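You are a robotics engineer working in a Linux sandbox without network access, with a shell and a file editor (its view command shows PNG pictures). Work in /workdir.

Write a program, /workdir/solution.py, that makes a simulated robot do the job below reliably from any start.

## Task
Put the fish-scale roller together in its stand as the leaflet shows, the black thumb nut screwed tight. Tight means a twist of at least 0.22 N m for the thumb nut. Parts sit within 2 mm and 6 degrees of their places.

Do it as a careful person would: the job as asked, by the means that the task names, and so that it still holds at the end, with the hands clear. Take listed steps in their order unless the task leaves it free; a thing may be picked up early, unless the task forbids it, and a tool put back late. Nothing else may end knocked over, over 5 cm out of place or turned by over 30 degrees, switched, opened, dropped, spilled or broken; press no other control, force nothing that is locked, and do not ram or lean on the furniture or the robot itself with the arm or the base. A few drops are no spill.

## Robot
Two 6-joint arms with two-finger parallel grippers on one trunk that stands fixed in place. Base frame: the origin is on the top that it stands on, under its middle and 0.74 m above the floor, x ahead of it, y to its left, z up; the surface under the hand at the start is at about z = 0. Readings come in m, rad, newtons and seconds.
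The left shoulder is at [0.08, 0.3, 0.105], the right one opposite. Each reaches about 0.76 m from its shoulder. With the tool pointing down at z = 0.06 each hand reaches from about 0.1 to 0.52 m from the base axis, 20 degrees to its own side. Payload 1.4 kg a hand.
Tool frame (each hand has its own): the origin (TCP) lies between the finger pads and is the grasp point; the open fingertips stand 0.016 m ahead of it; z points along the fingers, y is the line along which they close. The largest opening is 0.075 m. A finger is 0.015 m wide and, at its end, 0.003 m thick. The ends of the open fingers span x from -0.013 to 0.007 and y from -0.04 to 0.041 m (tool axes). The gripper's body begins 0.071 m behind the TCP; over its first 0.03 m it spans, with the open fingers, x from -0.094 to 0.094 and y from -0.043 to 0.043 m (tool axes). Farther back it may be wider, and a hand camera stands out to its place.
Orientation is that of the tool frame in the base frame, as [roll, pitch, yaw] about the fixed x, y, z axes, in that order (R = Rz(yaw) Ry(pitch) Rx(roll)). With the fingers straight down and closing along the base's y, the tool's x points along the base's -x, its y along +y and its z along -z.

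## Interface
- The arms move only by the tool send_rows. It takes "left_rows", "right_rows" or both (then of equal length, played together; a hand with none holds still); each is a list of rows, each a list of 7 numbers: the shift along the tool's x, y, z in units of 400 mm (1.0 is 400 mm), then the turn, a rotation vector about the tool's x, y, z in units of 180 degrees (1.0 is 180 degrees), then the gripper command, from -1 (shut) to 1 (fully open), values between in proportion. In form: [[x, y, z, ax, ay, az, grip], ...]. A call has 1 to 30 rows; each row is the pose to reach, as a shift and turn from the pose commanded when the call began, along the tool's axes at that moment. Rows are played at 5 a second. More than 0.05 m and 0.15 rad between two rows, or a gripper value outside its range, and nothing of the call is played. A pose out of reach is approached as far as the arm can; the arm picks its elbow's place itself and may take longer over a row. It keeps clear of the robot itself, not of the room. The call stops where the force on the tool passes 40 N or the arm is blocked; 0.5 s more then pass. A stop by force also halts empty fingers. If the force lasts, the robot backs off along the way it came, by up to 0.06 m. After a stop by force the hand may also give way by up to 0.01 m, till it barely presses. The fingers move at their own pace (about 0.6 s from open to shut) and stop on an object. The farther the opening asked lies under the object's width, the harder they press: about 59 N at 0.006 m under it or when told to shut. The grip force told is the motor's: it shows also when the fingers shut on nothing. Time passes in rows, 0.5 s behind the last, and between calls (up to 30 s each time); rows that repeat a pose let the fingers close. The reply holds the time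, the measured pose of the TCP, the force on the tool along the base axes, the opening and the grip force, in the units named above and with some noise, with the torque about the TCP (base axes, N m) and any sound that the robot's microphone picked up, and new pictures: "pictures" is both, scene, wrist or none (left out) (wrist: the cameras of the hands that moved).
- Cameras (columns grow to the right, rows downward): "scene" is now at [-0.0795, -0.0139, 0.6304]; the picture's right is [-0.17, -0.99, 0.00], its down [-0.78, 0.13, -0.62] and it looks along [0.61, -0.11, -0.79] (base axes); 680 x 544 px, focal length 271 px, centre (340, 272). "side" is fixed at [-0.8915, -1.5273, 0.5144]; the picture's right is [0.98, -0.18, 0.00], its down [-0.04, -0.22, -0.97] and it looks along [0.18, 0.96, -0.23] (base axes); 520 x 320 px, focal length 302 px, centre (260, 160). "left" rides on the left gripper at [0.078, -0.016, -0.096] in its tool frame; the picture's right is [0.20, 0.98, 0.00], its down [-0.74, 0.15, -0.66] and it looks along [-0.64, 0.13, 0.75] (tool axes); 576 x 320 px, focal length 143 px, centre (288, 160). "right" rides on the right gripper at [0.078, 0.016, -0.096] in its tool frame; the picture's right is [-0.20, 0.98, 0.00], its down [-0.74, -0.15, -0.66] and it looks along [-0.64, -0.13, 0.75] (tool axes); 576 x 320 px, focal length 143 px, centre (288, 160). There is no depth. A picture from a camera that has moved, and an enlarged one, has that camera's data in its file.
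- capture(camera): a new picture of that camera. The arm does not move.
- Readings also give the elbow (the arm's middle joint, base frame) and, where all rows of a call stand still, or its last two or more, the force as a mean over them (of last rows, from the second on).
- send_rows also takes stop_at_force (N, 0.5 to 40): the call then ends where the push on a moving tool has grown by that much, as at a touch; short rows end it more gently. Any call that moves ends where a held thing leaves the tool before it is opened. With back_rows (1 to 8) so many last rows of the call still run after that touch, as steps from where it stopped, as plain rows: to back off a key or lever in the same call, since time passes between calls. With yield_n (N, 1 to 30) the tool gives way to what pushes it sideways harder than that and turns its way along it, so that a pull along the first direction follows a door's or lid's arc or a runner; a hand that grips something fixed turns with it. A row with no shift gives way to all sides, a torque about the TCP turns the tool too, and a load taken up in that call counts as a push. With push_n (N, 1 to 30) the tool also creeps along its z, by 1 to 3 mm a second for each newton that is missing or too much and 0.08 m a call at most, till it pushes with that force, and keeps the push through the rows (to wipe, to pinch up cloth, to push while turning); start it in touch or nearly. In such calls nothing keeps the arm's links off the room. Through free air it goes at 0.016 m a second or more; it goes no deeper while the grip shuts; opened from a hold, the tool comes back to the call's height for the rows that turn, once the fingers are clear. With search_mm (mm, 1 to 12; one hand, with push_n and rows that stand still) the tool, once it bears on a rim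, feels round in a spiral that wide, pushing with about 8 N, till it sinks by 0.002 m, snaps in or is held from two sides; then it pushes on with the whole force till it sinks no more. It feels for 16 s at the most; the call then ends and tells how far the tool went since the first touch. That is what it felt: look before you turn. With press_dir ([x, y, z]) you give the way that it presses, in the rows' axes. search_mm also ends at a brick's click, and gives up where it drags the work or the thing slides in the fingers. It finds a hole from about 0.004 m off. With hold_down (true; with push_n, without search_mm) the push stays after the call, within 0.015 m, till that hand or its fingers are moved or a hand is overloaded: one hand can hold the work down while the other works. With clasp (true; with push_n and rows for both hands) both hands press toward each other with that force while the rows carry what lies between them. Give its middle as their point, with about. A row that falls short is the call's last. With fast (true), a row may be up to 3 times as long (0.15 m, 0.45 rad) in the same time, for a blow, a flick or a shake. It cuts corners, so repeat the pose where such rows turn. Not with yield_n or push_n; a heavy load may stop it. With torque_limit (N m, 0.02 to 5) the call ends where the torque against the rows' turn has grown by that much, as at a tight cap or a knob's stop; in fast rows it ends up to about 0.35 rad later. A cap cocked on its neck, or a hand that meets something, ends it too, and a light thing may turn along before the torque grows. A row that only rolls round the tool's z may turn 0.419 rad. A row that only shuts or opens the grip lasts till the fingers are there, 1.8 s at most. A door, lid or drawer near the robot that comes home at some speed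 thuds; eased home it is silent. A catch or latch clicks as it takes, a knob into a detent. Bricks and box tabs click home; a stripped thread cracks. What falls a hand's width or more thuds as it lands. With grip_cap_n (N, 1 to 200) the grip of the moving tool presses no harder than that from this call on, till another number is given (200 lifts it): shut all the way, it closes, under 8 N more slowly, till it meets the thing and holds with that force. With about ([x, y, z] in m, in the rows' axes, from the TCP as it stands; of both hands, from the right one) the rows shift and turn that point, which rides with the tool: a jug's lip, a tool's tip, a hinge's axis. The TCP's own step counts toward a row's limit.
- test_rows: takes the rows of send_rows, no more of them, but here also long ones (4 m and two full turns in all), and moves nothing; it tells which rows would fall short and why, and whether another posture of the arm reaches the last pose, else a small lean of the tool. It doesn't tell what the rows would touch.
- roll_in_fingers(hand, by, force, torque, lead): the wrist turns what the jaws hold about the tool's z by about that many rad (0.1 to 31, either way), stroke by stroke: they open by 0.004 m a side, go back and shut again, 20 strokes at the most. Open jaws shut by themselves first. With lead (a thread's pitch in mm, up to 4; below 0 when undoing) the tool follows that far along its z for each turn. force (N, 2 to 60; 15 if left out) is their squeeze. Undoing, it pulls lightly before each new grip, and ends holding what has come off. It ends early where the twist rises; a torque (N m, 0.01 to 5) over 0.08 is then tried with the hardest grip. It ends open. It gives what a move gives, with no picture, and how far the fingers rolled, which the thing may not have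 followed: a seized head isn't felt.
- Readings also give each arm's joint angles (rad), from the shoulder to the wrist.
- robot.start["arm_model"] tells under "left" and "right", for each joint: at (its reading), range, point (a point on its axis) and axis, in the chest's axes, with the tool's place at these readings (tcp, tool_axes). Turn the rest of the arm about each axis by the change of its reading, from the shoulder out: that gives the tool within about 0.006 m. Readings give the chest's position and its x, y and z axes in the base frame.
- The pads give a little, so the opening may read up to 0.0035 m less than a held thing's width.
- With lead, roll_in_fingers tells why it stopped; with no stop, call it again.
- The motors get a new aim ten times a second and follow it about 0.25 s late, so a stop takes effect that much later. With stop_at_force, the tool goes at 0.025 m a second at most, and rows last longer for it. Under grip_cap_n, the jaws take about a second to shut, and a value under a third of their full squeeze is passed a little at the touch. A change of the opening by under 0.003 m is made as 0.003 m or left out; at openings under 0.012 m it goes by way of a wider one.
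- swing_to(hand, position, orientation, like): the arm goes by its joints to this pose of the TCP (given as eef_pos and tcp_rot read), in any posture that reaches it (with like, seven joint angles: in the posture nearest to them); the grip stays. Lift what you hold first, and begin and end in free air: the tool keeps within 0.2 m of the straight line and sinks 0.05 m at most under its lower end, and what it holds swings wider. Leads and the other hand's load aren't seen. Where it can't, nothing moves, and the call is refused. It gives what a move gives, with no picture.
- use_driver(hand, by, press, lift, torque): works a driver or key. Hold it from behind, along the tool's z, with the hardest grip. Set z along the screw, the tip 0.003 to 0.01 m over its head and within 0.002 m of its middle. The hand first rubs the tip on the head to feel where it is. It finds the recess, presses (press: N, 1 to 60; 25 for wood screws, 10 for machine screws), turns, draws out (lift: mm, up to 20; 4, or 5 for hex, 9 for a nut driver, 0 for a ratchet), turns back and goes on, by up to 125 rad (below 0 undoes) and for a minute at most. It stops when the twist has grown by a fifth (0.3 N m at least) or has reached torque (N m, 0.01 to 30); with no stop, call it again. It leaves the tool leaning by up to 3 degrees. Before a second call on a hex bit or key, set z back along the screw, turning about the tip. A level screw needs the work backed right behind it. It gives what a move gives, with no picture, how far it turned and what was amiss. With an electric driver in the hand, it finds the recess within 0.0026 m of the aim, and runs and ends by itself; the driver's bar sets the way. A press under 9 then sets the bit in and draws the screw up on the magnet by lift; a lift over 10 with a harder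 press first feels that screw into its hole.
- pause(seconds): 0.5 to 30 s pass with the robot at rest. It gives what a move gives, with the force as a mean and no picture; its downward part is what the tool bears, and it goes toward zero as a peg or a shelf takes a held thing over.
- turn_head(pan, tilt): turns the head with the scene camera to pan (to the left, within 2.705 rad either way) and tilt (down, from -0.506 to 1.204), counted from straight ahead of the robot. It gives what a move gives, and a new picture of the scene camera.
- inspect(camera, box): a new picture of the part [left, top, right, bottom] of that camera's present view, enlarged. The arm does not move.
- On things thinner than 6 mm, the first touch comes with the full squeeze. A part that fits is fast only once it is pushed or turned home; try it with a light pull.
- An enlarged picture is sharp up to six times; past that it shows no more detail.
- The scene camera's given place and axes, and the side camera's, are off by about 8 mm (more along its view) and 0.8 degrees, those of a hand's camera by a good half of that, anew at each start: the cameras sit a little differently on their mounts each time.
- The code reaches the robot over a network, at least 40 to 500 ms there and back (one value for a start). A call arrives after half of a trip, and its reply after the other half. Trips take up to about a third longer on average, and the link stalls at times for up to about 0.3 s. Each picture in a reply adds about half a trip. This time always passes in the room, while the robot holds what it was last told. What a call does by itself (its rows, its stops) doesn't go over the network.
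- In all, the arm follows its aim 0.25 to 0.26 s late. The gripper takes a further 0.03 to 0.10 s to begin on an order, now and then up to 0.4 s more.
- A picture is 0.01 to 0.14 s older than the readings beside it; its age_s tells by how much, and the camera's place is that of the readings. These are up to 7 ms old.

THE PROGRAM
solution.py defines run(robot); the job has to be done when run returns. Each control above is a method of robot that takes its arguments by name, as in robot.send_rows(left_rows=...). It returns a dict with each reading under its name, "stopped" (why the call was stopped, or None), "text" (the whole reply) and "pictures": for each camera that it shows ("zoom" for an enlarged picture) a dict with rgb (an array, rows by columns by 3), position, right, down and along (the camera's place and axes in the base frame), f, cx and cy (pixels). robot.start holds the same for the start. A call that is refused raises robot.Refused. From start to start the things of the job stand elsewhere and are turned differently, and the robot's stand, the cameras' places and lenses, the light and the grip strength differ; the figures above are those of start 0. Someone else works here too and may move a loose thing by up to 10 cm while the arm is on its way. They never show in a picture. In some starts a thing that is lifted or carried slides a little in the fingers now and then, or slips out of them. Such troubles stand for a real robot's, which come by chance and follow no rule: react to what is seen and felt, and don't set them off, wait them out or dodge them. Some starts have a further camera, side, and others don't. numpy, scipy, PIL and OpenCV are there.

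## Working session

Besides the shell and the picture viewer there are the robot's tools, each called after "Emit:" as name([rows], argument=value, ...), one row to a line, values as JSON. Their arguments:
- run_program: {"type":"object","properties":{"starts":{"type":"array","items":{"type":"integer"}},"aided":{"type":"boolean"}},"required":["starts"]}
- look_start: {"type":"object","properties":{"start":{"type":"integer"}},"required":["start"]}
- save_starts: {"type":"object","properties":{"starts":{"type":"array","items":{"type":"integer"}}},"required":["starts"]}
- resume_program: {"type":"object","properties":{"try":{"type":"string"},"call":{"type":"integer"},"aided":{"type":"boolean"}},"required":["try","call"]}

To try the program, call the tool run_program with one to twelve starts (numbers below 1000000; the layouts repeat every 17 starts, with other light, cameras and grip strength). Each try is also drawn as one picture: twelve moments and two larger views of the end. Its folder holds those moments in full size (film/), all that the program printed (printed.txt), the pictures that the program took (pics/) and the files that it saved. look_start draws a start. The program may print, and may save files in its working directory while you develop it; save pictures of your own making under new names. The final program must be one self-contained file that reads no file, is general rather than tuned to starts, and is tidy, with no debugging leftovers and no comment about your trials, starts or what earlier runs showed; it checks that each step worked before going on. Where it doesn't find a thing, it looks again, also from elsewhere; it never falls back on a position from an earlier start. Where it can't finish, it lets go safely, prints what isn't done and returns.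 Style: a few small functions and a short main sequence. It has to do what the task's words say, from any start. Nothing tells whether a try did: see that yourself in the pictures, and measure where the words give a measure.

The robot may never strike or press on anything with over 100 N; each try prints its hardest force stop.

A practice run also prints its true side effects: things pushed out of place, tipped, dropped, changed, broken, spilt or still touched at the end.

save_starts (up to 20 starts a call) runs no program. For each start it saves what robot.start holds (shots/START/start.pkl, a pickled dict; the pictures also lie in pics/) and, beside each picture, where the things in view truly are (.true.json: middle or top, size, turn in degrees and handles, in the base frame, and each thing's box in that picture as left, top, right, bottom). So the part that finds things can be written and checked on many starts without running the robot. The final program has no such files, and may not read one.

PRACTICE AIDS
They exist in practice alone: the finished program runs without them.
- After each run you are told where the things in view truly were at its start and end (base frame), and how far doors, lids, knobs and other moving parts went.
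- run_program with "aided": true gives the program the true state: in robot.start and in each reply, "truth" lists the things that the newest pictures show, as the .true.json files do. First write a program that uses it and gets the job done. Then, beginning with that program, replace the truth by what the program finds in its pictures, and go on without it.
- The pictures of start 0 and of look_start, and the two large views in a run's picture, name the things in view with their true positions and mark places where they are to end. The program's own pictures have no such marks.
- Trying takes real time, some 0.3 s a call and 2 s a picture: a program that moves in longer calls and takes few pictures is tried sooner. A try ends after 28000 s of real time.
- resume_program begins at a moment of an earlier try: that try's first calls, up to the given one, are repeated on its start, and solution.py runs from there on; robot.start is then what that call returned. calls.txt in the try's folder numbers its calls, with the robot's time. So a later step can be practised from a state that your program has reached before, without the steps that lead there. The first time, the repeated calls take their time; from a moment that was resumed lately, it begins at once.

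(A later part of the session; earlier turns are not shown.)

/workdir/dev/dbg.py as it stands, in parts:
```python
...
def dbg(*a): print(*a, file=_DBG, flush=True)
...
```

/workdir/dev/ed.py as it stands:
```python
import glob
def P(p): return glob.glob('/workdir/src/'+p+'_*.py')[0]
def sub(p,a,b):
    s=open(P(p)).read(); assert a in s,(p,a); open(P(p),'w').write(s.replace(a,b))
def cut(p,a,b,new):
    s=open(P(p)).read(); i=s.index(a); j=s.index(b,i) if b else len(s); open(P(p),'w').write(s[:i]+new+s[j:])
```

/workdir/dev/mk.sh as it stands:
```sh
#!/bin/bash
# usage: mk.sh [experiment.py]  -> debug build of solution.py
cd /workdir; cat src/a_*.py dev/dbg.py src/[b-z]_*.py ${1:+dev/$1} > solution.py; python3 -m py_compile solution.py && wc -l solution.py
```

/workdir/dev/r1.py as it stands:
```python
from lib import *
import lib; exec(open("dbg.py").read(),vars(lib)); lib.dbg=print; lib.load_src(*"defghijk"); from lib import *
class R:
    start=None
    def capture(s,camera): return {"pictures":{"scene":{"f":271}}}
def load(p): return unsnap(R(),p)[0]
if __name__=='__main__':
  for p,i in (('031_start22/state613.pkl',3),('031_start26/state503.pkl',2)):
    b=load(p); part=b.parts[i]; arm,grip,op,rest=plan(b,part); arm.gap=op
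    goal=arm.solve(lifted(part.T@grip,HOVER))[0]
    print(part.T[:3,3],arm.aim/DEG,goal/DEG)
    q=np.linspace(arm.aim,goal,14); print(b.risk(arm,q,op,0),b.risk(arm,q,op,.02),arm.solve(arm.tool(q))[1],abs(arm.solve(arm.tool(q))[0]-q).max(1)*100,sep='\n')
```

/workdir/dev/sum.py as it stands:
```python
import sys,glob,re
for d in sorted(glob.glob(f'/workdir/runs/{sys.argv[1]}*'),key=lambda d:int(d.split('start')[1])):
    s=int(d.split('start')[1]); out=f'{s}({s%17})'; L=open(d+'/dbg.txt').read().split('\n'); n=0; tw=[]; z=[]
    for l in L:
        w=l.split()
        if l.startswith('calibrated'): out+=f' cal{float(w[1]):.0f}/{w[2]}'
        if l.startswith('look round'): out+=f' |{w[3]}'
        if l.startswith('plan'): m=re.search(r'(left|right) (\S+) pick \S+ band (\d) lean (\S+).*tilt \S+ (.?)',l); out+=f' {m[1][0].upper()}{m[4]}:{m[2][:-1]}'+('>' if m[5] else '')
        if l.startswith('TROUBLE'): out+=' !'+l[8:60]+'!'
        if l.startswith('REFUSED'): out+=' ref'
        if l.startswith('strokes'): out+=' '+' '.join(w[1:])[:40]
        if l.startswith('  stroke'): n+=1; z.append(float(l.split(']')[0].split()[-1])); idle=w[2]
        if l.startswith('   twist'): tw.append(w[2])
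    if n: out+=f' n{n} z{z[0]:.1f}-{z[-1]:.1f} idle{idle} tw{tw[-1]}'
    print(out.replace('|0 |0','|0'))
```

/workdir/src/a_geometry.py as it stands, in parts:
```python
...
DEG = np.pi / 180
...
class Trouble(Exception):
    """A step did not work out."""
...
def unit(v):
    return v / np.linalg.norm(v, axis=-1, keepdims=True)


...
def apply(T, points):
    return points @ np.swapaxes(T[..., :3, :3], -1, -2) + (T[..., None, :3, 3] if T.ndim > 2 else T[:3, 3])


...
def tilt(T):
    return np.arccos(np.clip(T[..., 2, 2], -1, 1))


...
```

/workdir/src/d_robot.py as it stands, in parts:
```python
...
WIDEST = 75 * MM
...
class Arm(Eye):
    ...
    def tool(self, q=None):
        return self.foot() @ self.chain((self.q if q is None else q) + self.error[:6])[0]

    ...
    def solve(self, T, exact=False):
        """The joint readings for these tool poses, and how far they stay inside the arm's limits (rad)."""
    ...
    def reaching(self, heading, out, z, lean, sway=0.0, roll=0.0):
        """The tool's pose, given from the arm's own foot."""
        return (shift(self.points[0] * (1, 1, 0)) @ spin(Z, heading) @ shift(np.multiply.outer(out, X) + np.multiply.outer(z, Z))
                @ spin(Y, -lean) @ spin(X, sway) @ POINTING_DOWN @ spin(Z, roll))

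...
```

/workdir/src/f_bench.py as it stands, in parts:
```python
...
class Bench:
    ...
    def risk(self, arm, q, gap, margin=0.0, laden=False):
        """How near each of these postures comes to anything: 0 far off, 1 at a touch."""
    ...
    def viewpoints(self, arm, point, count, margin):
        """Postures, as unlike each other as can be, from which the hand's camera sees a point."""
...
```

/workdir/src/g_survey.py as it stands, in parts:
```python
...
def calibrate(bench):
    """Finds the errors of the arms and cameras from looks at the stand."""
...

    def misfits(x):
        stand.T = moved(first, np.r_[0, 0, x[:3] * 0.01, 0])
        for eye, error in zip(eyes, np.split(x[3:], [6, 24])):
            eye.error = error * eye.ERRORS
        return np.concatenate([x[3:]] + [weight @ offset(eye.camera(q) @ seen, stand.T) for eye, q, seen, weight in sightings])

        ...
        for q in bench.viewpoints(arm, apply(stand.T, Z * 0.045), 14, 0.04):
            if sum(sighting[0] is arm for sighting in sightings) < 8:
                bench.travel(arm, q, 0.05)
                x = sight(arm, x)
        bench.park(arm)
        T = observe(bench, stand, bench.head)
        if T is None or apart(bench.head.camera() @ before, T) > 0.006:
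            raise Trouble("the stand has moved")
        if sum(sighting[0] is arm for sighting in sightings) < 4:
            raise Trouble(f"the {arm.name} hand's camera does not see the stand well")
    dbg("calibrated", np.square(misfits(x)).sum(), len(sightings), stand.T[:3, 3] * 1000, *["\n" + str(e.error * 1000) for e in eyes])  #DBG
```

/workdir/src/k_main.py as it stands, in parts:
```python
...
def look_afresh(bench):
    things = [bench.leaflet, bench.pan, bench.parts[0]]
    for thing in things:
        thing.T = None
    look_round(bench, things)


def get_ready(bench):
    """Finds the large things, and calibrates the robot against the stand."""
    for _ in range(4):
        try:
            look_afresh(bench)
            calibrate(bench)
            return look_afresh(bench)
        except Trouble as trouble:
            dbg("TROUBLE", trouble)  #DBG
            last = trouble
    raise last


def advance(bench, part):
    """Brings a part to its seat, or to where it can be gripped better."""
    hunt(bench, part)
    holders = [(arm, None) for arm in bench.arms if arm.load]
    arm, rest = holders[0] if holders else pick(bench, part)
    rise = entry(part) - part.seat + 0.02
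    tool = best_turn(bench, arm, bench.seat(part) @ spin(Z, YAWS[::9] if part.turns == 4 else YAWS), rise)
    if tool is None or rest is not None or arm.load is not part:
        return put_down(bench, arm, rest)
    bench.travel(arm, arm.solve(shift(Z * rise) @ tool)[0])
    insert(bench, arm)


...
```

Emit:
run_program(starts=[34,35,36,37,41,42,43,45,47,49,50,53])

```text
start 34: the program ran to its end; ended at 1392 s after 957 calls; force stops 0; side effects: none; picture: runs/033_start34/film.png
truly, at the start (base frame, m): roller stand middle [0.311, 0.22, 0.023], turned -114.0 degrees; roller handle middle [0.484, -0.083, 0.086], turned -97.0 degrees; stitch disc middle [0.35, -0.19, 0.022], turned -95.0 degrees; narrow spacer middle [0.295, -0.08, 0.023], turned -95.0 degrees; scale drum middle [0.207, -0.1, 0.021], turned 101.0 degrees; wide spacer middle [0.173, -0.02, 0.016], turned -167.0 degrees; stitch disc middle [0.36, -0.085, 0.022], turned -95.0 degrees; thumb nut middle [0.216, -0.232, 0.019], turned 117.0 degrees; roller pan middle [0.334, -0.143, 0.016], turned -95.0 degrees; leaflet middle [0.651, 0.102, 0.133], turned -83.0 degrees; sprinkles jar middle [0.301, -0.608, 0.035], turned -93.0 degrees; garnish pan middle [0.503, -0.132, -0.247], turned -88.0 degrees
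truly, at the end (base frame, m): roller stand middle [0.311, 0.22, 0.023], turned -114.0 degrees; roller handle middle [0.31, 0.22, 0.094], turned -24.0 degrees; stitch disc middle [0.311, 0.22, 0.161], turned -82.0 degrees; scale drum middle [0.311, 0.22, 0.128], turned 78.0 degrees; wide spacer middle [0.311, 0.22, 0.149], turned 6.0 degrees; stitch disc middle [0.311, 0.22, 0.101], turned -7.0 degrees; thumb nut middle [0.31, 0.22, 0.175], turned 177.0 degrees; sprinkles jar middle [0.301, -0.608, 0.035], turned -93.0 degrees; roller pan middle [0.334, -0.143, 0.016], turned -95.0 degrees

start 35: the program ran to its end; ended at 1683 s after 1023 calls; force stops 0; side effects: none; picture: runs/033_start35/film.png
truly, at the start (base frame, m): roller stand middle [0.148, 0.059, 0.023], turned -76.0 degrees; roller handle middle [0.504, -0.048, 0.086], turned 19.0 degrees; stitch disc middle [0.439, -0.174, 0.022], turned -59.0 degrees; narrow spacer middle [0.33, -0.117, 0.023], turned -59.0 degrees; scale drum middle [0.184, -0.141, 0.013], turned 140.0 degrees; wide spacer middle [0.307, -0.328, 0.016], turned 132.0 degrees; stitch disc middle [0.386, -0.084, 0.022], turned -59.0 degrees; thumb nut middle [0.244, -0.327, 0.01], turned 10.0 degrees; leaflet middle [0.475, 0.32, 0.133], turned -59.0 degrees; roller pan middle [0.399, -0.146, 0.016], turned -59.0 degrees; sprinkles jar middle [0.568, -0.604, 0.035], turned -64.0 degrees; pond cake middle [0.348, 0.185, -0.221], turned -59.0 degrees; garnish pan middle [0.512, -0.09, -0.247], turned -59.0 degrees
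truly, at the end (base frame, m): roller stand middle [0.228, 0.049, 0.023], turned -74.0 degrees; roller handle middle [0.228, 0.049, 0.094], turned 16.0 degrees; stitch disc middle [0.228, 0.049, 0.101], turned -70.0 degrees; scale drum middle [0.228, 0.048, 0.128], turned -155.0 degrees; wide spacer middle [0.228, 0.049, 0.149], turned -46.0 degrees; stitch disc middle [0.228, 0.049, 0.161], turned -68.0 degrees; thumb nut middle [0.228, 0.049, 0.175], turned 117.0 degrees; leaflet middle [0.475, 0.32, 0.133], turned -59.0 degrees

start 36: the program ran to its end; ended at 1652 s after 1165 calls; force stops 0; side effects: none; picture: runs/033_start36/film.png
truly, at the start (base frame, m): roller stand middle [0.223, 0.208, 0.023], turned 0.0 degrees; roller handle middle [0.542, -0.137, 0.017], turned 1.0 degrees; stitch disc middle [0.348, -0.202, 0.022], turned -89.0 degrees; narrow spacer middle [0.282, -0.098, 0.023], turned -89.0 degrees; scale drum middle [0.148, -0.214, 0.02], turned -71.0 degrees; wide spacer middle [0.133, -0.146, 0.008], turned 171.0 degrees; stitch disc middle [0.347, -0.097, 0.022], turned -89.0 degrees; thumb nut middle [0.114, -0.074, 0.01], turned 81.0 degrees; roller pan middle [0.327, -0.157, 0.016], turned -89.0 degrees; leaflet middle [0.621, 0.152, 0.133], turned -87.0 degrees; sprinkles jar middle [0.243, -0.638, 0.035], turned -94.0 degrees
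truly, at the end (base frame, m): roller stand middle [0.223, 0.208, 0.023], turned 0.0 degrees; roller handle middle [0.223, 0.208, 0.094], turned 0.0 degrees; stitch disc middle [0.223, 0.208, 0.101], turned -113.0 degrees; narrow spacer middle [0.223, 0.208, 0.11], turned -23.0 degrees; scale drum middle [0.223, 0.208, 0.128], turned 11.0 degrees; wide spacer middle [0.223, 0.208, 0.149], turned -57.0 degrees; stitch disc middle [0.223, 0.208, 0.161], turned -62.0 degrees; thumb nut middle [0.223, 0.208, 0.175], turned -171.0 degrees; sprinkles jar middle [0.243, -0.638, 0.035], turned -94.0 degrees; roller pan middle [0.325, -0.159, 0.016], turned -89.0 degrees

start 37: the program ran to its end; ended at 1583 s after 1049 calls; force stops 0; side effects: none; picture: runs/033_start37/film.png
truly, at the start (base frame, m): roller stand middle [0.221, 0.172, 0.023], turned -23.0 degrees; roller handle middle [0.566, 0.039, 0.016], turned 13.0 degrees; stitch disc middle [0.388, -0.12, 0.022], turned -77.0 degrees; narrow spacer middle [0.301, -0.032, 0.023], turned -77.0 degrees; scale drum middle [0.24, -0.245, 0.02], turned -5.0 degrees; wide spacer middle [0.293, -0.2, 0.02], turned 100.0 degrees; stitch disc middle [0.364, -0.017, 0.022], turned -77.0 degrees; thumb nut middle [0.131, -0.034, 0.01], turned -49.0 degrees; leaflet middle [0.58, 0.273, 0.133], turned -79.0 degrees; roller pan middle [0.358, -0.08, 0.016], turned -77.0 degrees; sprinkles jar middle [0.379, -0.568, 0.035], turned -82.0 degrees; garnish pan middle [0.482, -0.062, -0.247], turned -77.0 degrees
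truly, at the end (base frame, m): roller stand middle [0.221, 0.172, 0.023], turned -23.0 degrees; roller handle middle [0.221, 0.171, 0.094], turned 157.0 degrees; stitch disc middle [0.221, 0.171, 0.101], turned -120.0 degrees; scale drum middle [0.221, 0.171, 0.128], turned 134.0 degrees; wide spacer middle [0.221, 0.171, 0.149], turned 71.0 degrees; stitch disc middle [0.221, 0.172, 0.161], turned -89.0 degrees; thumb nut middle [0.221, 0.171, 0.175], turned 29.0 degrees; sprinkles jar middle [0.379, -0.568, 0.035], turned -82.0 degrees

start 41: the program ran to its end; ended at 244 s after 183 calls; force stops 0; side effects: none; picture: runs/033_start41/film.png
truly, at the start (base frame, m): roller stand middle [0.223, 0.312, 0.023], turned -105.0 degrees; roller handle middle [0.553, -0.165, 0.016], turned -87.0 degrees; stitch disc middle [0.349, -0.136, 0.022], turned -90.0 degrees; narrow spacer middle [0.284, -0.031, 0.023], turned -90.0 degrees; scale drum middle [0.267, -0.14, 0.021], turned -111.0 degrees; wide spacer middle [0.129, -0.084, 0.008], turned -107.0 degrees; stitch disc middle [0.349, -0.031, 0.022], turned -90.0 degrees; thumb nut middle [0.272, -0.221, 0.014], turned 138.0 degrees; leaflet middle [0.607, 0.191, 0.133], turned -88.0 degrees; roller pan middle [0.329, -0.091, 0.016], turned -90.0 degrees; sprinkles jar middle [0.24, -0.571, 0.035], turned -95.0 degrees
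truly, at the end (base frame, m): roller stand middle [0.223, 0.312, 0.023], turned -105.0 degrees; roller handle middle [0.553, -0.165, 0.016], turned -87.0 degrees; stitch disc middle [0.349, -0.136, 0.022], turned -90.0 degrees; narrow spacer middle [0.284, -0.031, 0.023], turned -90.0 degrees; scale drum middle [0.267, -0.14, 0.021], turned -111.0 degrees; wide spacer middle [0.129, -0.084, 0.008], turned -107.0 degrees; stitch disc middle [0.349, -0.031, 0.022], turned -90.0 degrees; thumb nut middle [0.272, -0.221, 0.014], turned 138.0 degrees; sprinkles jar middle [0.24, -0.571, 0.035], turned -95.0 degrees
Stopped, as the left hand's camera does not see the stand well: the handle is not in its place, the lower stitch disc is not in its place, the narrow spacer is not in its place, the scale drum is not in its place, the wide spacer is not in its place, the upper stitch disc is not in its place, the thumb nut is not in its place, the thumb nut is not tight

start 42: the program ran to its end; ended at 1457 s after 965 calls; force stops 0; side effects: none; picture: runs/033_start42/film.png
truly, at the start (base frame, m): roller stand middle [0.334, 0.237, 0.023], turned -152.0 degrees; roller handle middle [0.548, -0.076, 0.055], turned -99.0 degrees; stitch disc middle [0.365, -0.174, 0.022], turned -95.0 degrees; narrow spacer middle [0.309, -0.064, 0.023], turned -95.0 degrees; scale drum middle [0.189, -0.132, 0.027], turned 174.0 degrees; wide spacer middle [0.239, -0.223, 0.019], turned -151.0 degrees; stitch disc middle [0.374, -0.069, 0.022], turned -95.0 degrees; thumb nut middle [0.123, -0.094, 0.01], turned -64.0 degrees; roller pan middle [0.349, -0.127, 0.016], turned -95.0 degrees; sprinkles jar middle [0.194, -0.564, 0.035], turned -103.0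 degrees; leaflet middle [0.685, 0.059, 0.133], turned -98.0 degrees; garnish pan middle [0.475, -0.13, -0.247], turned -98.0 degrees
truly, at the end (base frame, m): roller stand middle [0.334, 0.237, 0.023], turned -152.0 degrees; roller handle middle [0.333, 0.237, 0.094], turned -62.0 degrees; stitch disc middle [0.333, 0.237, 0.101], turned -44.0 degrees; scale drum middle [0.333, 0.237, 0.128], turned -124.0 degrees; wide spacer middle [0.333, 0.237, 0.149], turned -167.0 degrees; stitch disc middle [0.333, 0.237, 0.161], turned -40.0 degrees; thumb nut middle [0.333, 0.237, 0.175], turned -9.0 degrees; sprinkles jar middle [0.194, -0.564, 0.035], turned -103.0 degrees; roller pan middle [0.349, -0.127, 0.016], turned -95.0 degrees

start 43: the program ran to its end; ended at 1327 s after 1019 calls; force stops 0; side effects: none; picture: runs/033_start43/film.png
truly, at the start (base frame, m): roller stand middle [0.332, 0.243, 0.023], turned 180.0 degrees; roller handle middle [0.449, -0.015, 0.086], turned 134.0 degrees; stitch disc middle [0.298, -0.121, 0.022], turned -104.0 degrees; narrow spacer middle [0.261, -0.003, 0.023], turned -104.0 degrees; scale drum middle [0.232, -0.067, 0.021], turned 50.0 degrees; wide spacer middle [0.151, -0.116, 0.016], turned 143.0 degrees; stitch disc middle [0.324, -0.019, 0.022], turned -104.0 degrees; thumb nut middle [0.219, -0.153, 0.019], turned 173.0 degrees; roller pan middle [0.29, -0.072, 0.016], turned -104.0 degrees; leaflet middle [0.658, 0.105, 0.133], turned -96.0 degrees; sprinkles jar middle [0.157, -0.563, 0.035], turned -105.0 degrees; garnish pan middle [0.452, -0.139, -0.247], turned -100.0 degrees
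truly, at the end (base frame, m): roller stand middle [0.332, 0.243, 0.023], turned 180.0 degrees; roller handle middle [0.331, 0.243, 0.094], turned 179.0 degrees; stitch disc middle [0.331, 0.243, 0.161], turned -90.0 degrees; scale drum middle [0.331, 0.242, 0.128], turned 44.0 degrees; wide spacer middle [0.331, 0.242, 0.149], turned -62.0 degrees; stitch disc middle [0.331, 0.242, 0.101], turned -6.0 degrees; thumb nut middle [0.331, 0.243, 0.175], turned -107.0 degrees; sprinkles jar middle [0.157, -0.563, 0.035], turned -105.0 degrees

start 45: the program ran to its end; ended at 1419 s after 1017 calls; force stops 0; side effects: none; picture: runs/033_start45/film.png
truly, at the start (base frame, m): roller stand middle [0.282, 0.282, 0.023], turned -125.0 degrees; roller handle middle [0.269, -0.155, 0.09], turned -101.0 degrees; stitch disc middle [0.333, -0.154, 0.022], turned -99.0 degrees; narrow spacer middle [0.285, -0.04, 0.023], turned -99.0 degrees; scale drum middle [0.143, -0.033, 0.013], turned 68.0 degrees; wide spacer middle [0.141, -0.202, 0.017], turned 143.0 degrees; stitch disc middle [0.349, -0.05, 0.022], turned -99.0 degrees; thumb nut middle [0.182, -0.116, 0.018], turned -3.0 degrees; roller pan middle [0.32, -0.106, 0.016], turned -99.0 degrees; leaflet middle [0.664, 0.11, 0.133], turned -98.0 degrees; sprinkles jar middle [0.155, -0.566, 0.035], turned -104.0 degrees
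truly, at the end (base frame, m): roller stand middle [0.282, 0.282, 0.023], turned -125.0 degrees; roller handle middle [0.281, 0.282, 0.094], turned -125.0 degrees; stitch disc middle [0.281, 0.282, 0.161], turned -45.0 degrees; scale drum middle [0.282, 0.282, 0.128], turned -118.0 degrees; wide spacer middle [0.281, 0.282, 0.149], turned -71.0 degrees; stitch disc middle [0.282, 0.282, 0.101], turned 24.0 degrees; thumb nut middle [0.282, 0.282, 0.175], turned -10.0 degrees; sprinkles jar middle [0.155, -0.566, 0.035], turned -104.0 degrees

start 47: the program ran to its end; ended at 1592 s after 1045 calls; force stops 0; side effects: none; picture: runs/033_start47/film.png
truly, at the start (base frame, m): roller stand middle [0.237, 0.145, 0.023], turned 48.0 degrees; roller handle middle [0.46, -0.227, 0.09], turned 78.0 degrees; stitch disc middle [0.357, -0.218, 0.022], turned -89.0 degrees; narrow spacer middle [0.29, -0.114, 0.023], turned -89.0 degrees; scale drum middle [0.195, -0.067, 0.027], turned 140.0 degrees; wide spacer middle [0.15, -0.283, 0.008], turned 7.0 degrees; stitch disc middle [0.355, -0.113, 0.022], turned -89.0 degrees; thumb nut middle [0.123, -0.146, 0.01], turned -103.0 degrees; roller pan middle [0.336, -0.173, 0.016], turned -89.0 degrees; leaflet middle [0.609, 0.181, 0.133], turned -95.0 degrees; sugar plaque middle [0.417, -0.183, -0.225], turned -89.0 degrees; garnish pan middle [0.461, -0.182, -0.247], turned -89.0 degrees; pond cake middle [0.457, 0.138, -0.221], turned -89.0 degrees; sprinkles jar middle [0.253, -0.655, 0.035], turned -94.0 degrees; fin pan middle [0.453, 0.458, -0.226], turned -89.0 degrees
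truly, at the end (base frame, m): roller stand middle [0.237, 0.145, 0.023], turned 48.0 degrees; roller handle middle [0.237, 0.145, 0.094], turned 47.0 degrees; stitch disc middle [0.237, 0.144, 0.161], turned -106.0 degrees; scale drum middle [0.237, 0.144, 0.128], turned -104.0 degrees; wide spacer middle [0.237, 0.144, 0.149], turned 5.0 degrees; stitch disc middle [0.237, 0.144, 0.101], turned -4.0 degrees; thumb nut middle [0.237, 0.145, 0.175], turned -53.0 degrees; sprinkles jar middle [0.253, -0.655, 0.035], turned -94.0 degrees; roller pan middle [0.337, -0.173, 0.016], turned -89.0 degrees

start 49: the program ran to its end; ended at 1611 s after 1026 calls; force stops 0; side effects: none; picture: runs/033_start49/film.png
truly, at the start (base frame, m): roller stand middle [0.26, 0.172, 0.023], turned -64.0 degrees; roller handle middle [0.449, -0.144, 0.09], turned -18.0 degrees; stitch disc middle [0.352, -0.248, 0.022], turned -94.0 degrees; narrow spacer middle [0.294, -0.139, 0.023], turned -94.0 degrees; scale drum middle [0.181, -0.225, 0.026], turned -22.0 degrees; wide spacer middle [0.193, -0.325, 0.008], turned 55.0 degrees; stitch disc middle [0.358, -0.143, 0.022], turned -94.0 degrees; thumb nut middle [0.1, -0.123, 0.01], turned -147.0 degrees; roller pan middle [0.334, -0.201, 0.016], turned -94.0 degrees; leaflet middle [0.653, 0.084, 0.133], turned -92.0 degrees; sprinkles jar middle [0.213, -0.675, 0.035], turned -99.0 degrees
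truly, at the end (base frame, m): roller stand middle [0.26, 0.172, 0.023], turned -64.0 degrees; roller handle middle [0.259, 0.171, 0.094], turned 26.0 degrees; stitch disc middle [0.259, 0.172, 0.161], turned -108.0 degrees; scale drum middle [0.259, 0.172, 0.128], turned 91.0 degrees; wide spacer middle [0.259, 0.172, 0.149], turned -77.0 degrees; stitch disc middle [0.259, 0.172, 0.101], turned 12.0 degrees; thumb nut middle [0.259, 0.171, 0.175], turned -99.0 degrees; sprinkles jar middle [0.213, -0.675, 0.035], turned -99.0 degrees; roller pan middle [0.334, -0.201, 0.016], turned -94.0 degrees

start 50: the program ran to its end; ended at 1478 s after 1055 calls; force stops 0; side effects: none; picture: runs/033_start50/film.png
truly, at the start (base frame, m): roller stand middle [0.241, 0.12, 0.023], turned 55.0 degrees; roller handle middle [0.503, -0.119, 0.016], turned -4.0 degrees; stitch disc middle [0.297, -0.183, 0.022], turned -94.0 degrees; narrow spacer middle [0.239, -0.074, 0.023], turned -94.0 degrees; scale drum middle [0.078, -0.106, 0.013], turned 179.0 degrees; wide spacer middle [0.231, -0.13, 0.016], turned 113.0 degrees; stitch disc middle [0.304, -0.078, 0.022], turned -94.0 degrees; thumb nut middle [0.111, -0.037, 0.014], turned -30.0 degrees; roller pan middle [0.28, -0.137, 0.016], turned -94.0 degrees; leaflet middle [0.583, 0.113, 0.133], turned -93.0 degrees; sprinkles jar middle [0.157, -0.622, 0.035], turned -99.0 degrees
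truly, at the end (base frame, m): roller stand middle [0.241, 0.12, 0.023], turned 55.0 degrees; roller handle middle [0.24, 0.119, 0.094], turned 145.0 degrees; stitch disc middle [0.241, 0.119, 0.161], turned -101.0 degrees; scale drum middle [0.24, 0.119, 0.128], turned -75.0 degrees; wide spacer middle [0.241, 0.119, 0.149], turned 139.0 degrees; stitch disc middle [0.24, 0.119, 0.101], turned -28.0 degrees; thumb nut middle [0.24, 0.119, 0.175], turned -144.0 degrees; sprinkles jar middle [0.157, -0.622, 0.035], turned -99.0 degrees; roller pan middle [0.279, -0.137, 0.016], turned -94.0 degrees

start 53: the program ran to its end; ended at 94 s after 68 calls; force stops 0; side effects: none; picture: runs/033_start53/film.png
truly, at the start (base frame, m): roller stand middle [0.223, 0.208, 0.023], turned 0.0 degrees; roller handle middle [0.542, -0.137, 0.017], turned 1.0 degrees; stitch disc middle [0.348, -0.202, 0.022], turned -89.0 degrees; narrow spacer middle [0.282, -0.098, 0.023], turned -89.0 degrees; scale drum middle [0.148, -0.214, 0.02], turned -71.0 degrees; wide spacer middle [0.133, -0.146, 0.008], turned 171.0 degrees; stitch disc middle [0.347, -0.097, 0.022], turned -89.0 degrees; thumb nut middle [0.114, -0.074, 0.01], turned 81.0 degrees; roller pan middle [0.327, -0.157, 0.016], turned -89.0 degrees; leaflet middle [0.621, 0.152, 0.133], turned -87.0 degrees; sprinkles jar middle [0.243, -0.638, 0.035], turned -94.0 degrees
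truly, at the end (base frame, m): roller stand middle [0.175, 0.171, 0.023], turned 1.0 degrees; roller handle middle [0.542, -0.137, 0.017], turned 1.0 degrees; stitch disc middle [0.348, -0.202, 0.022], turned -89.0 degrees; narrow spacer middle [0.282, -0.098, 0.023], turned -89.0 degrees; scale drum middle [0.148, -0.214, 0.02], turned -71.0 degrees; wide spacer middle [0.133, -0.146, 0.008], turned 171.0 degrees; stitch disc middle [0.347, -0.097, 0.022], turned -89.0 degrees; thumb nut middle [0.114, -0.074, 0.01], turned 81.0 degrees; sprinkles jar middle [0.243, -0.638, 0.035], turned -94.0 degrees; roller pan middle [0.327, -0.157, 0.016], turned -89.0 degrees; leaflet middle [0.621, 0.152, 0.133], turned -87.0 degrees
Stopped, as there is no clear way: the handle is not in its place, the lower stitch disc is not in its place, the narrow spacer is not in its place, the scale drum is not in its place, the wide spacer is not in its place, the upper stitch disc is not in its place, the thumb nut is not in its place, the thumb nut is not tight
```

```bash
cd /workdir/dev; python3 sum.py 033 | cut -c1-500; head -40 ../runs/033_start41/dbg.txt | cut -c1-110; head -40 ../runs/033_start53/dbg.txt | cut -c1-210; grep -c crack ../runs/033*/dbg.txt | grep -v :0
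```

```text
34(0) |0 cal107/17 |0 L60:0.5 |1 L45:1.2 |2 L35:0.9 |3 L20:0.4 |4 L20:0.4 L25:0.5 |5 L35:0.5 |6 L25:1.1 |7 left 14 31 n18 z172.2-165.4 idle0.05 tw0.38
35(1) |0 !the stand has moved! |0 cal61/17 |0 L60:0.5 |1 R45:0.8 |2 L20:1.3 |3 R25:0.3 |4 R25:1.3 |5 R25:0.4 |6 R20:0.5 |7 left 17 31 n18 z173.1-165.8 idle0.05 tw0.42
36(2) |0 cal57/17 |0 R120:2.6> |0 R70:1.0 |1 R45:1.1 |2 L35:1.3 |3 L60:1.3 |4 L30:1.0 |5 L30:0.6 |6 L25:0.9 |7 left 26 21 n28 z168.9-162.1 idle0.03 tw0.4
37(3) |0 cal86/17 |0 L130:5.0> |0 L60:1.0 |1 R45:0.9 |2 R35:1.1 |3 R40:0.3 |4 R40:1.0 |5 L25:0.4 |6 L20:0.6 |7 left 20 29 n20 z172.3-165.2 idle0.02 tw0.39
41(7) |0 !the right hand's camera does not see the stand well! |0 !the left hand's camera does not see the stand well! |0 !the left hand's camera does not see the stand well! |0 !the left hand's camera does not see the stand well!
42(8) |0 cal102/17 |0 R80:1.0 |1 L30:1.3 |2 L35:1.0 |3 L20:0.2 |4 R70:3.3 |5 L20:0.4 |6 L20:0.4 |7 left 14 31 n18 z172.4-165.5 idle0.04 tw0.37
43(9) |0 cal51/17 |0 L60:0.5 |1 L45:1.0 |2 L35:0.9 |3 L20:0.4 |4 L20:0.8 |5 L20:0.3 |6 L20:0.3 |7 left 14 30 n19 z172.1-164.7 idle0.04 tw0.4
45(11) |0 cal60/17 |0 R60:0.6 |1 L45:0.9 |2 L35:0.8 |3 L20:0.7 |4 L80:2.6 |5 L25:0.4 |6 L20:0.4 |7 left 17 31 n18 z172.8-165.9 idle0.05 tw0.37
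47(13) |0 cal52/17 |0 R60:0.5 |1 L45:1.1 |2 R35:0.9 |3 L40:0.3 |4 R-30:10.6> |4 L25:1.0 |5 R35:0.5 |6 L20:0.5 |7 left 20 30 n19 z171.9-164.4 idle0.06 tw0.43
49(15) |0 cal46/16 |0 L60:0.6 |1 L45:1.1 |2 L35:1.0 |3 R40:0.4 |4 R-10:3.0> |4 L25:0.9 |5 R40:0.6 |6 L20:0.5 |7 left 23 30 n19 z171.9-164.7 idle0.06 tw0.37
50(16) |0 cal52/17 |0 L130:4.8> |0 L60:0.6 |1 L45:1.0 |2 R35:0.9 |3 L20:0.4 |4 L25:0.9 |5 L30:0.5 |6 R30:1.8 |7 left 17 30 n19 z172.4-165.4 idle0.06 tw0.36
53(2) |0 !there is no clear way! !there is no clear way! !there is no clear way! !there is no clear way!
search stand scene [223.11 305.12   0.  ] 1.0
  measure stand scene 1.00 1.00 [-0.1  0.4 -0.2  5.7 -3.4 -8.6] #1 t10
search leaflet scene [606.22 180.64   0.  ] 0.83
search pan scene [325.91 -91.96   0.  ] 0.89
  measure pan scene 0.79 1.00 [-0.1 -0.4 -0.   2.1  5.6 -7.8] #2 t98
search handle scene [ 540. -165.   20.] 0.83
look round 9.8 0 [228. 310.  -9.] [606. 181.   0.] [332. -94.  -8.] [ 469. -169.   29.]
sight scene 1.0 [-0.06 -0.01 -0.02 -0.05  0.01  0.04]
sight left 1.0 [ -3.73  -0.51   0.3  -11.45  -4.43   5.78]
sight left 1.0 [-2.05 -0.8   0.2   0.43 -1.63 -1.28]
sight left 1.0 [-0.02 -0.11  0.02  0.08  0.   -0.02]
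sight left 1.0 [-0.01 -0.07  0.02  0.05  0.   -0.  ]
sight left 1.0 [-0.   -0.03  0.01  0.02  0.01 -0.  ]
sight left 1.0 [-0.   -0.04  0.02  0.03  0.01  0.01]
sight left 1.0 [-0.   -0.02  0.    0.01  0.    0.  ]
sight left 1.0 [-0.01  0.02 -0.   -0.01  0.    0.02]
  measure stand scene 1.00 0.92 [ 0.1  0.   0.   0.  -0.  -0. ] #3 t149
sight right 0.93 [  1.61   4.89  -0.08 -35.72 -13.57 -13.41]
sight right 0.91 [ 1.43  1.85  1.55 -9.51 -1.29  5.33]
sight right 0.88 [ 1.72  1.69  1.53 -9.01 -0.1   6.48]
sight right 0.9 [ 1.71  1.7   1.5  -9.02 -0.12  6.48]
sight right 0.87 [ 1.68  1.63  1.45 -8.72 -0.21  6.23]
sight right 0.89 [ 1.69  1.63  1.47 -8.69 -0.2   6.22]
sight right 0.89 [ 1.75  1.68  1.52 -9.09 -0.06  6.55]
sight right 0.88 [ 1.72  1.66  1.51 -8.87 -0.14  6.36]
sight right 0.89 [ 1.65  1.61  1.42 -8.58 -0.24  6.12]
sight right 0.9 [ 1.72  1.64  1.52 -8.83 -0.13  6.34]
sight right 0.89 [ 1.72  1.64  1.5  -8.82 -0.16  6.33]
sight right 0.9 [ 1.73  1.7   1.53 -9.15 -0.07  6.6 ]
sight right 0.88 [ 1.69  1.64  1.46 -8.71 -0.18  6.22]
sight right 0.87 [ 1.67  1.61  1.41 -8.62 -0.22  6.17]
  measure stand scene 1.00 0.94 [-0.   0.1 -0.   0.1  0.1 -0.1] #4 t197
TROUBLE the right hand's camera does not see the stand well
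  measure stand scene 1.00 0.94 [ 0.   0.1 -0.   0.   0.1  0. ] #5 t198
search leaflet scene [606.69 185.76   0.  ] 0.89
search pan scene [324.   -93.91   0.  ] 0.89
  measure pan scene 0.81 1.00 [-0.1 -0.1 -0.   1.   1.3 -1.2] #6 t272
search handle scene [ 540. -171.   20.] 0.8
search handle scene [ 495. -174.   20.] 0.79
search handle scene [123. -84.  20.] -0.0
search stand scene [223.71 207.36   0.  ] 1.0
  measure stand scene 1.00 1.00 [ 0.2  0.2  0.  -1.1 -0.6  2.2] #1 t8
search leaflet scene [621.35 146.     0.  ] 0.86
search pan scene [ 322.75 -159.91    0.  ] 0.87
  measure pan scene 0.84 1.00 [-0.3  0.1 -0.5 -0.   1.  -0.8] #2 t103
search handle scene [ 531. -141.   20.] 0.83
look round 9.6 0 [223. 207.   2.] [621. 146.   0.] [ 324. -160.   -1.] [ 459. -139.   31.]
sight scene 1.0 [ 0.  0.  0. -0.  0.  0.]
sight left 0.97 [ 9.69  4.69 -3.53  1.98 41.34 11.74]
sight left 1.0 [  1.75   4.7    0.16 -63.67 -39.63  -1.82]
sight left 0.87 [  0.24   0.02   0.46 -27.12 -32.67   0.24]
sight left 0.87 [ -0.08  -0.17   0.19 -27.25 -34.19   0.6 ]
sight left 0.86 [ -0.07  -0.03   0.2  -27.37 -34.1    0.73]
sight left 0.87 [ -0.03  -0.29   0.25 -27.08 -34.19   0.42]
sight left 0.88 [ -0.03  -0.13   0.23 -27.26 -34.11   0.6 ]
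sight left 0.92 [ -0.11  -0.19   0.21 -27.2  -34.23   0.54]
sight left 0.9 [ -0.06  -0.11   0.23 -27.25 -34.15   0.58]
sight left 0.87 [  0.02  -0.05   0.23 -27.33 -34.01   0.72]
sight left 0.89 [ -0.17  -0.07   0.2  -27.31 -34.26   0.64]
sight left 0.86 [ -0.    -0.19   0.24 -27.19 -34.11   0.55]
sight left 0.89 [ -0.06  -0.13   0.25 -27.23 -34.13   0.58]
sight left 0.86 [  0.04  -0.13   0.23 -27.25 -34.04   0.58]
TROUBLE there is no clear way
TROUBLE there is no clear way
TROUBLE there is no clear way
TROUBLE there is no clear way
   ease [ 4. -2. -1. -0. -0.  1.] [0.5 0.3 0.4] [ 0.  -0.1 -0.1]
```

```bash
cd /workdir/dev; grep sight ../runs/033_start36/dbg.txt | head -17;  grep sight ../runs/031_start24/dbg.txt | head -17; cat > r4.py <<'E'
from r1 import *
for p in ('033_start41/state10.pkl','033_start53/state10.pkl','033_start43/state*','033_start35/state*'):
  b=load(sorted(glob.glob('../runs/'+p),key=len)[0][8:]); point=apply(b.stand.T,Z*.045)
  for arm in b.arms:
    heading = np.arctan2(*(point - arm.points[0])[1::-1])
    low, high = (heading - 0.7, 0.15, 0.08, -0.2, -0.6, -1.2), (heading + 0.7, 0.55, 0.28, 1.1, 0.6, 1.2)
    q, room = arm.solve(arm.reaching(*b.random.uniform(low, high, (5000, 6)).T))
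    camera = arm.camera(q); ray = point - camera[:, :3, 3]
    a=(room > 0.15); c=((unit(ray) * unit(camera[:, :3, 2] + 0.3 * camera[:, :3, 1])).sum(1) > 0.9); d=(unit(ray)[:, 2] < -0.6); g=a&c&d
    print(p,arm.name,a.sum(),(a&c).sum(),g.sum(),[(b.risk(arm,q[g],WIDEST,m)<.2).sum() for m in (0,.02,.04)], np.linalg.norm(ray[g],axis=1).mean())
E
python3 r4.py
```

```text
sight scene 1.0 [-0.14  0.14 -0.   -0.42 -0.3   0.57]
sight left 0.99 [ 9.26  4.26 -4.09  3.08 43.61  6.18]
sight left 0.81 [ 1.46  3.43  0.89 -4.38 -4.25 -5.26]
sight left 0.99 [2.35 1.03 0.4  0.46 3.31 1.21]
sight left 1.0 [-0.47 -0.03 -0.15  0.16 -0.51 -0.28]
sight left 0.98 [ 0.01  0.06 -0.11 -0.22 -0.02  0.  ]
sight left 0.99 [ 0.19  0.11 -0.02 -0.37  0.19  0.23]
sight left 0.99 [ 0.02 -0.02 -0.07 -0.03 -0.07 -0.1 ]
sight left 0.99 [ 0.06  0.03 -0.05 -0.12  0.03  0.04]
sight left 1.0 [ 0.08  0.12  0.01 -0.24  0.11  0.16]
sight right 0.99 [-0.48  0.63 -0.28 -7.82  3.43  5.51]
sight right 1.0 [-0.29 -0.87 -0.41 -1.12 -2.11 -0.07]
sight right 1.0 [-0.24  0.15 -0.3   3.31 -1.21 -1.49]
sight right 0.99 [ 0.16  0.04  0.01 -4.36  2.06 -2.  ]
sight right 0.98 [ 0.24  0.14 -0.33  1.37  0.2   1.01]
sight right 0.62 [ -2.59  -2.44  -1.48  -5.09 -10.13 -15.89]
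sight right 0.99 [ 0.13  0.12 -0.24  1.88  0.07  0.05]
sight scene 1.0 [ 0.02  0.01  0.   -0.03  0.03  0.03]
sight left 0.92 [-3.79 -0.92  1.    1.8  -8.82  2.15]
sight left 1.0 [-2.27 -1.92  1.75 16.41  4.52  3.16]
sight left 0.93 [-1.48  0.46 -0.07 -7.81 -6.73 -4.3 ]
sight left 0.93 [-1.44  0.55 -0.06 -8.33 -6.57 -4.5 ]
sight left 0.93 [-1.46  0.55 -0.06 -8.33 -6.59 -4.49]
sight left 0.93 [-1.44  0.55 -0.06 -8.33 -6.56 -4.49]
sight left 0.93 [-1.45  0.56 -0.06 -8.33 -6.59 -4.52]
sight left 0.93 [-1.46  0.53 -0.06 -8.31 -6.59 -4.51]
sight left 0.96 [ 0.06 -0.14  0.01  0.22 -0.08  0.01]
sight left 0.96 [ 0.03 -0.05  0.    0.03 -0.03 -0.01]
sight left 0.96 [ 0.02 -0.06  0.    0.03 -0.03 -0.02]
sight left 0.96 [ 0.01 -0.03  0.    0.02 -0.02 -0.02]
sight left 0.96 [ 0.01 -0.03  0.01  0.02 -0.01 -0.02]
sight left 0.96 [ 0.01 -0.   -0.   -0.   -0.   -0.01]
sight right 0.95 [  2.02   5.53  -0.34 -22.47 -18.29 -20.74]
sight right 1.0 [  1.49   1.96   0.65  -6.69 -10.11  -3.55]
033_start41/state10.pkl left 2949 5 5 [np.int64(4), np.int64(4), np.int64(2)] 0.20729855014528228
033_start41/state10.pkl right 2946 631 7 [np.int64(3), np.int64(3), np.int64(3)] 0.37663866031765497
033_start53/state10.pkl left 2951 18 16 [np.int64(13), np.int64(9), np.int64(1)] 0.19435957177438534
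033_start53/state10.pkl right 2947 527 20 [np.int64(16), np.int64(16), np.int64(15)] 0.3108917613020319
033_start43/state* left 2956 121 49 [np.int64(49), np.int64(42), np.int64(26)] 0.2354001929146608
033_start43/state* right 2949 644 9 [np.int64(8), np.int64(8), np.int64(8)] 0.3643078305781683
033_start35/state* left 2950 89 41 [np.int64(37), np.int64(26), np.int64(16)] 0.2162760182480907
033_start35/state* right 2947 274 53 [np.int64(40), np.int64(38), np.int64(30)] 0.27221620235783517
```

```bash
cd /workdir/dev; cat > e_.py <<'E'
from ed import *
cut('f','''        low, high = (heading - 0.7''',None,'''        low, high = (heading - 0.7, 0.15, 0.08, -0.1, -0.5, -1.0), (heading + 0.7, 0.6, 0.28, 1.2, 0.5, 1.0)
        q, room = arm.solve(arm.reaching(*self.random.uniform(low, high, (20000, 6)).T))
        camera = arm.camera(q)
        ray = point - camera[:, :3, 3]
        in_view = (unit(ray) * unit(camera[:, :3, 2] - 0.1 * camera[:, :3, 1])).sum(1) > 0.88
        good = np.flatnonzero((room > 0.15) & in_view & (unit(ray)[:, 2] < -0.6))[:1000]
        good = good[self.risk(arm, q[good], WIDEST, margin) < 0.2] if len(good) else good
        q = q[good[np.argsort(np.linalg.norm(ray[good], axis=1))[:max(count, 2 * len(good) // 3)]]]
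        chosen = list(q[:1])
        while len(chosen) < min(count, len(q)):
            chosen.append(q[np.linalg.norm(q[:, None] - chosen, axis=2).min(1).argmax()])
        return chosen


''')
cut('k','''    for _ in range(4):
        try:
            look_afresh''','def advance','''    for tries_left in (3, 2, 1, 0):
        try:
            look_afresh(bench)
            calibrate(bench)
            return look_afresh(bench)
        except Trouble as trouble:  #DBG
            dbg("TROUBLE", trouble)  #DBG
            for eye in (bench.head, *bench.arms): eye.error *= 0  #DBG
            if not tries_left: raise  #DBG
        except Trouble:
            for eye in (bench.head, *bench.arms):
                eye.error *= 0
            if not tries_left:
                raise


''')
sub('g','''            misfits(x)
        return x''','''            if abs(misfits(x)).max() > 9:
                raise Trouble("the stand has moved")
        return x''')
sub('g','sightings) < 4:','sightings) < 3:')
sub('g','''np.square(misfits(x)).sum(), len(sightings),''','''np.square(misfits(x)).sum(), f"{len(sightings)}/{abs(misfits(x)).max():.1f}",''')
E
python3 e_.py; ./mk.sh; cat > r4.py <<'E'
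from r1 import *
for p in ('033_start41/state10.pkl','033_start53/state10.pkl','033_start35/state*'):
  b=load(sorted(glob.glob('../runs/'+p),key=len)[0][8:]); point=apply(b.stand.T,Z*.045)
  for arm in b.arms:
    q=np.array(b.viewpoints(arm,point,14,.04))[:8]; T=arm.tool(q); print(p,arm.name,len(q),np.ptp(q,axis=0),(np.linalg.norm(arm.camera(q)[:,:3,3]-point,axis=1)*100).round(),(180-tilt(T)/DEG).round(),(T[:,2,3]*100).round())
E
python3 r4.py
```

```text
1475 solution.py
033_start41/state10.pkl left 8 [1.51 0.89 0.49 0.37 1.45 2.15] [17. 19. 21. 21. 21. 21. 18. 18.] [23. 44. 46.  3. 37. 30. 19. 23.] [12. 13. 15. 14. 15. 13. 11. 11.]
033_start41/state10.pkl right 8 [0.67 0.74 0.83 0.72 1.14 1.82] [27. 34. 39. 35. 37. 40. 32. 39.] [36. 38. 50. 33. 61. 47. 33. 38.] [16. 23. 25. 21. 25. 26. 17. 21.]
033_start53/state10.pkl left 8 [1.5  0.93 0.46 0.47 1.02 2.29] [15. 18. 20. 20. 21. 17. 22. 19.] [33. 34. 21. 23. 37. 27. 41. 43.] [12. 14. 11. 13. 17.  9. 17. 14.]
033_start53/state10.pkl right 8 [0.39 0.82 1.32 1.12 0.85 1.69] [17. 28. 26. 34. 31. 25. 34. 20.] [39. 57. 40. 36. 45. 17. 31. 38.] [13. 18. 19. 24. 18. 14. 20. 14.]
033_start35/state* left 8 [2.14 1.04 0.8  0.56 1.55 1.82] [15. 20. 24. 24. 20. 25. 23. 24.] [26. 28. 49. 43.  8. 34. 36. 49.] [12. 13. 15. 15. 14. 20. 18. 18.]
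033_start35/state* right 8 [0.76 1.09 1.04 0.74 1.   1.9 ] [16. 28. 29. 23. 28. 25. 25. 20.] [19. 41. 42. 24. 29. 36. 40. 24.] [12. 21. 16. 13. 18. 18. 15. 12.]
```

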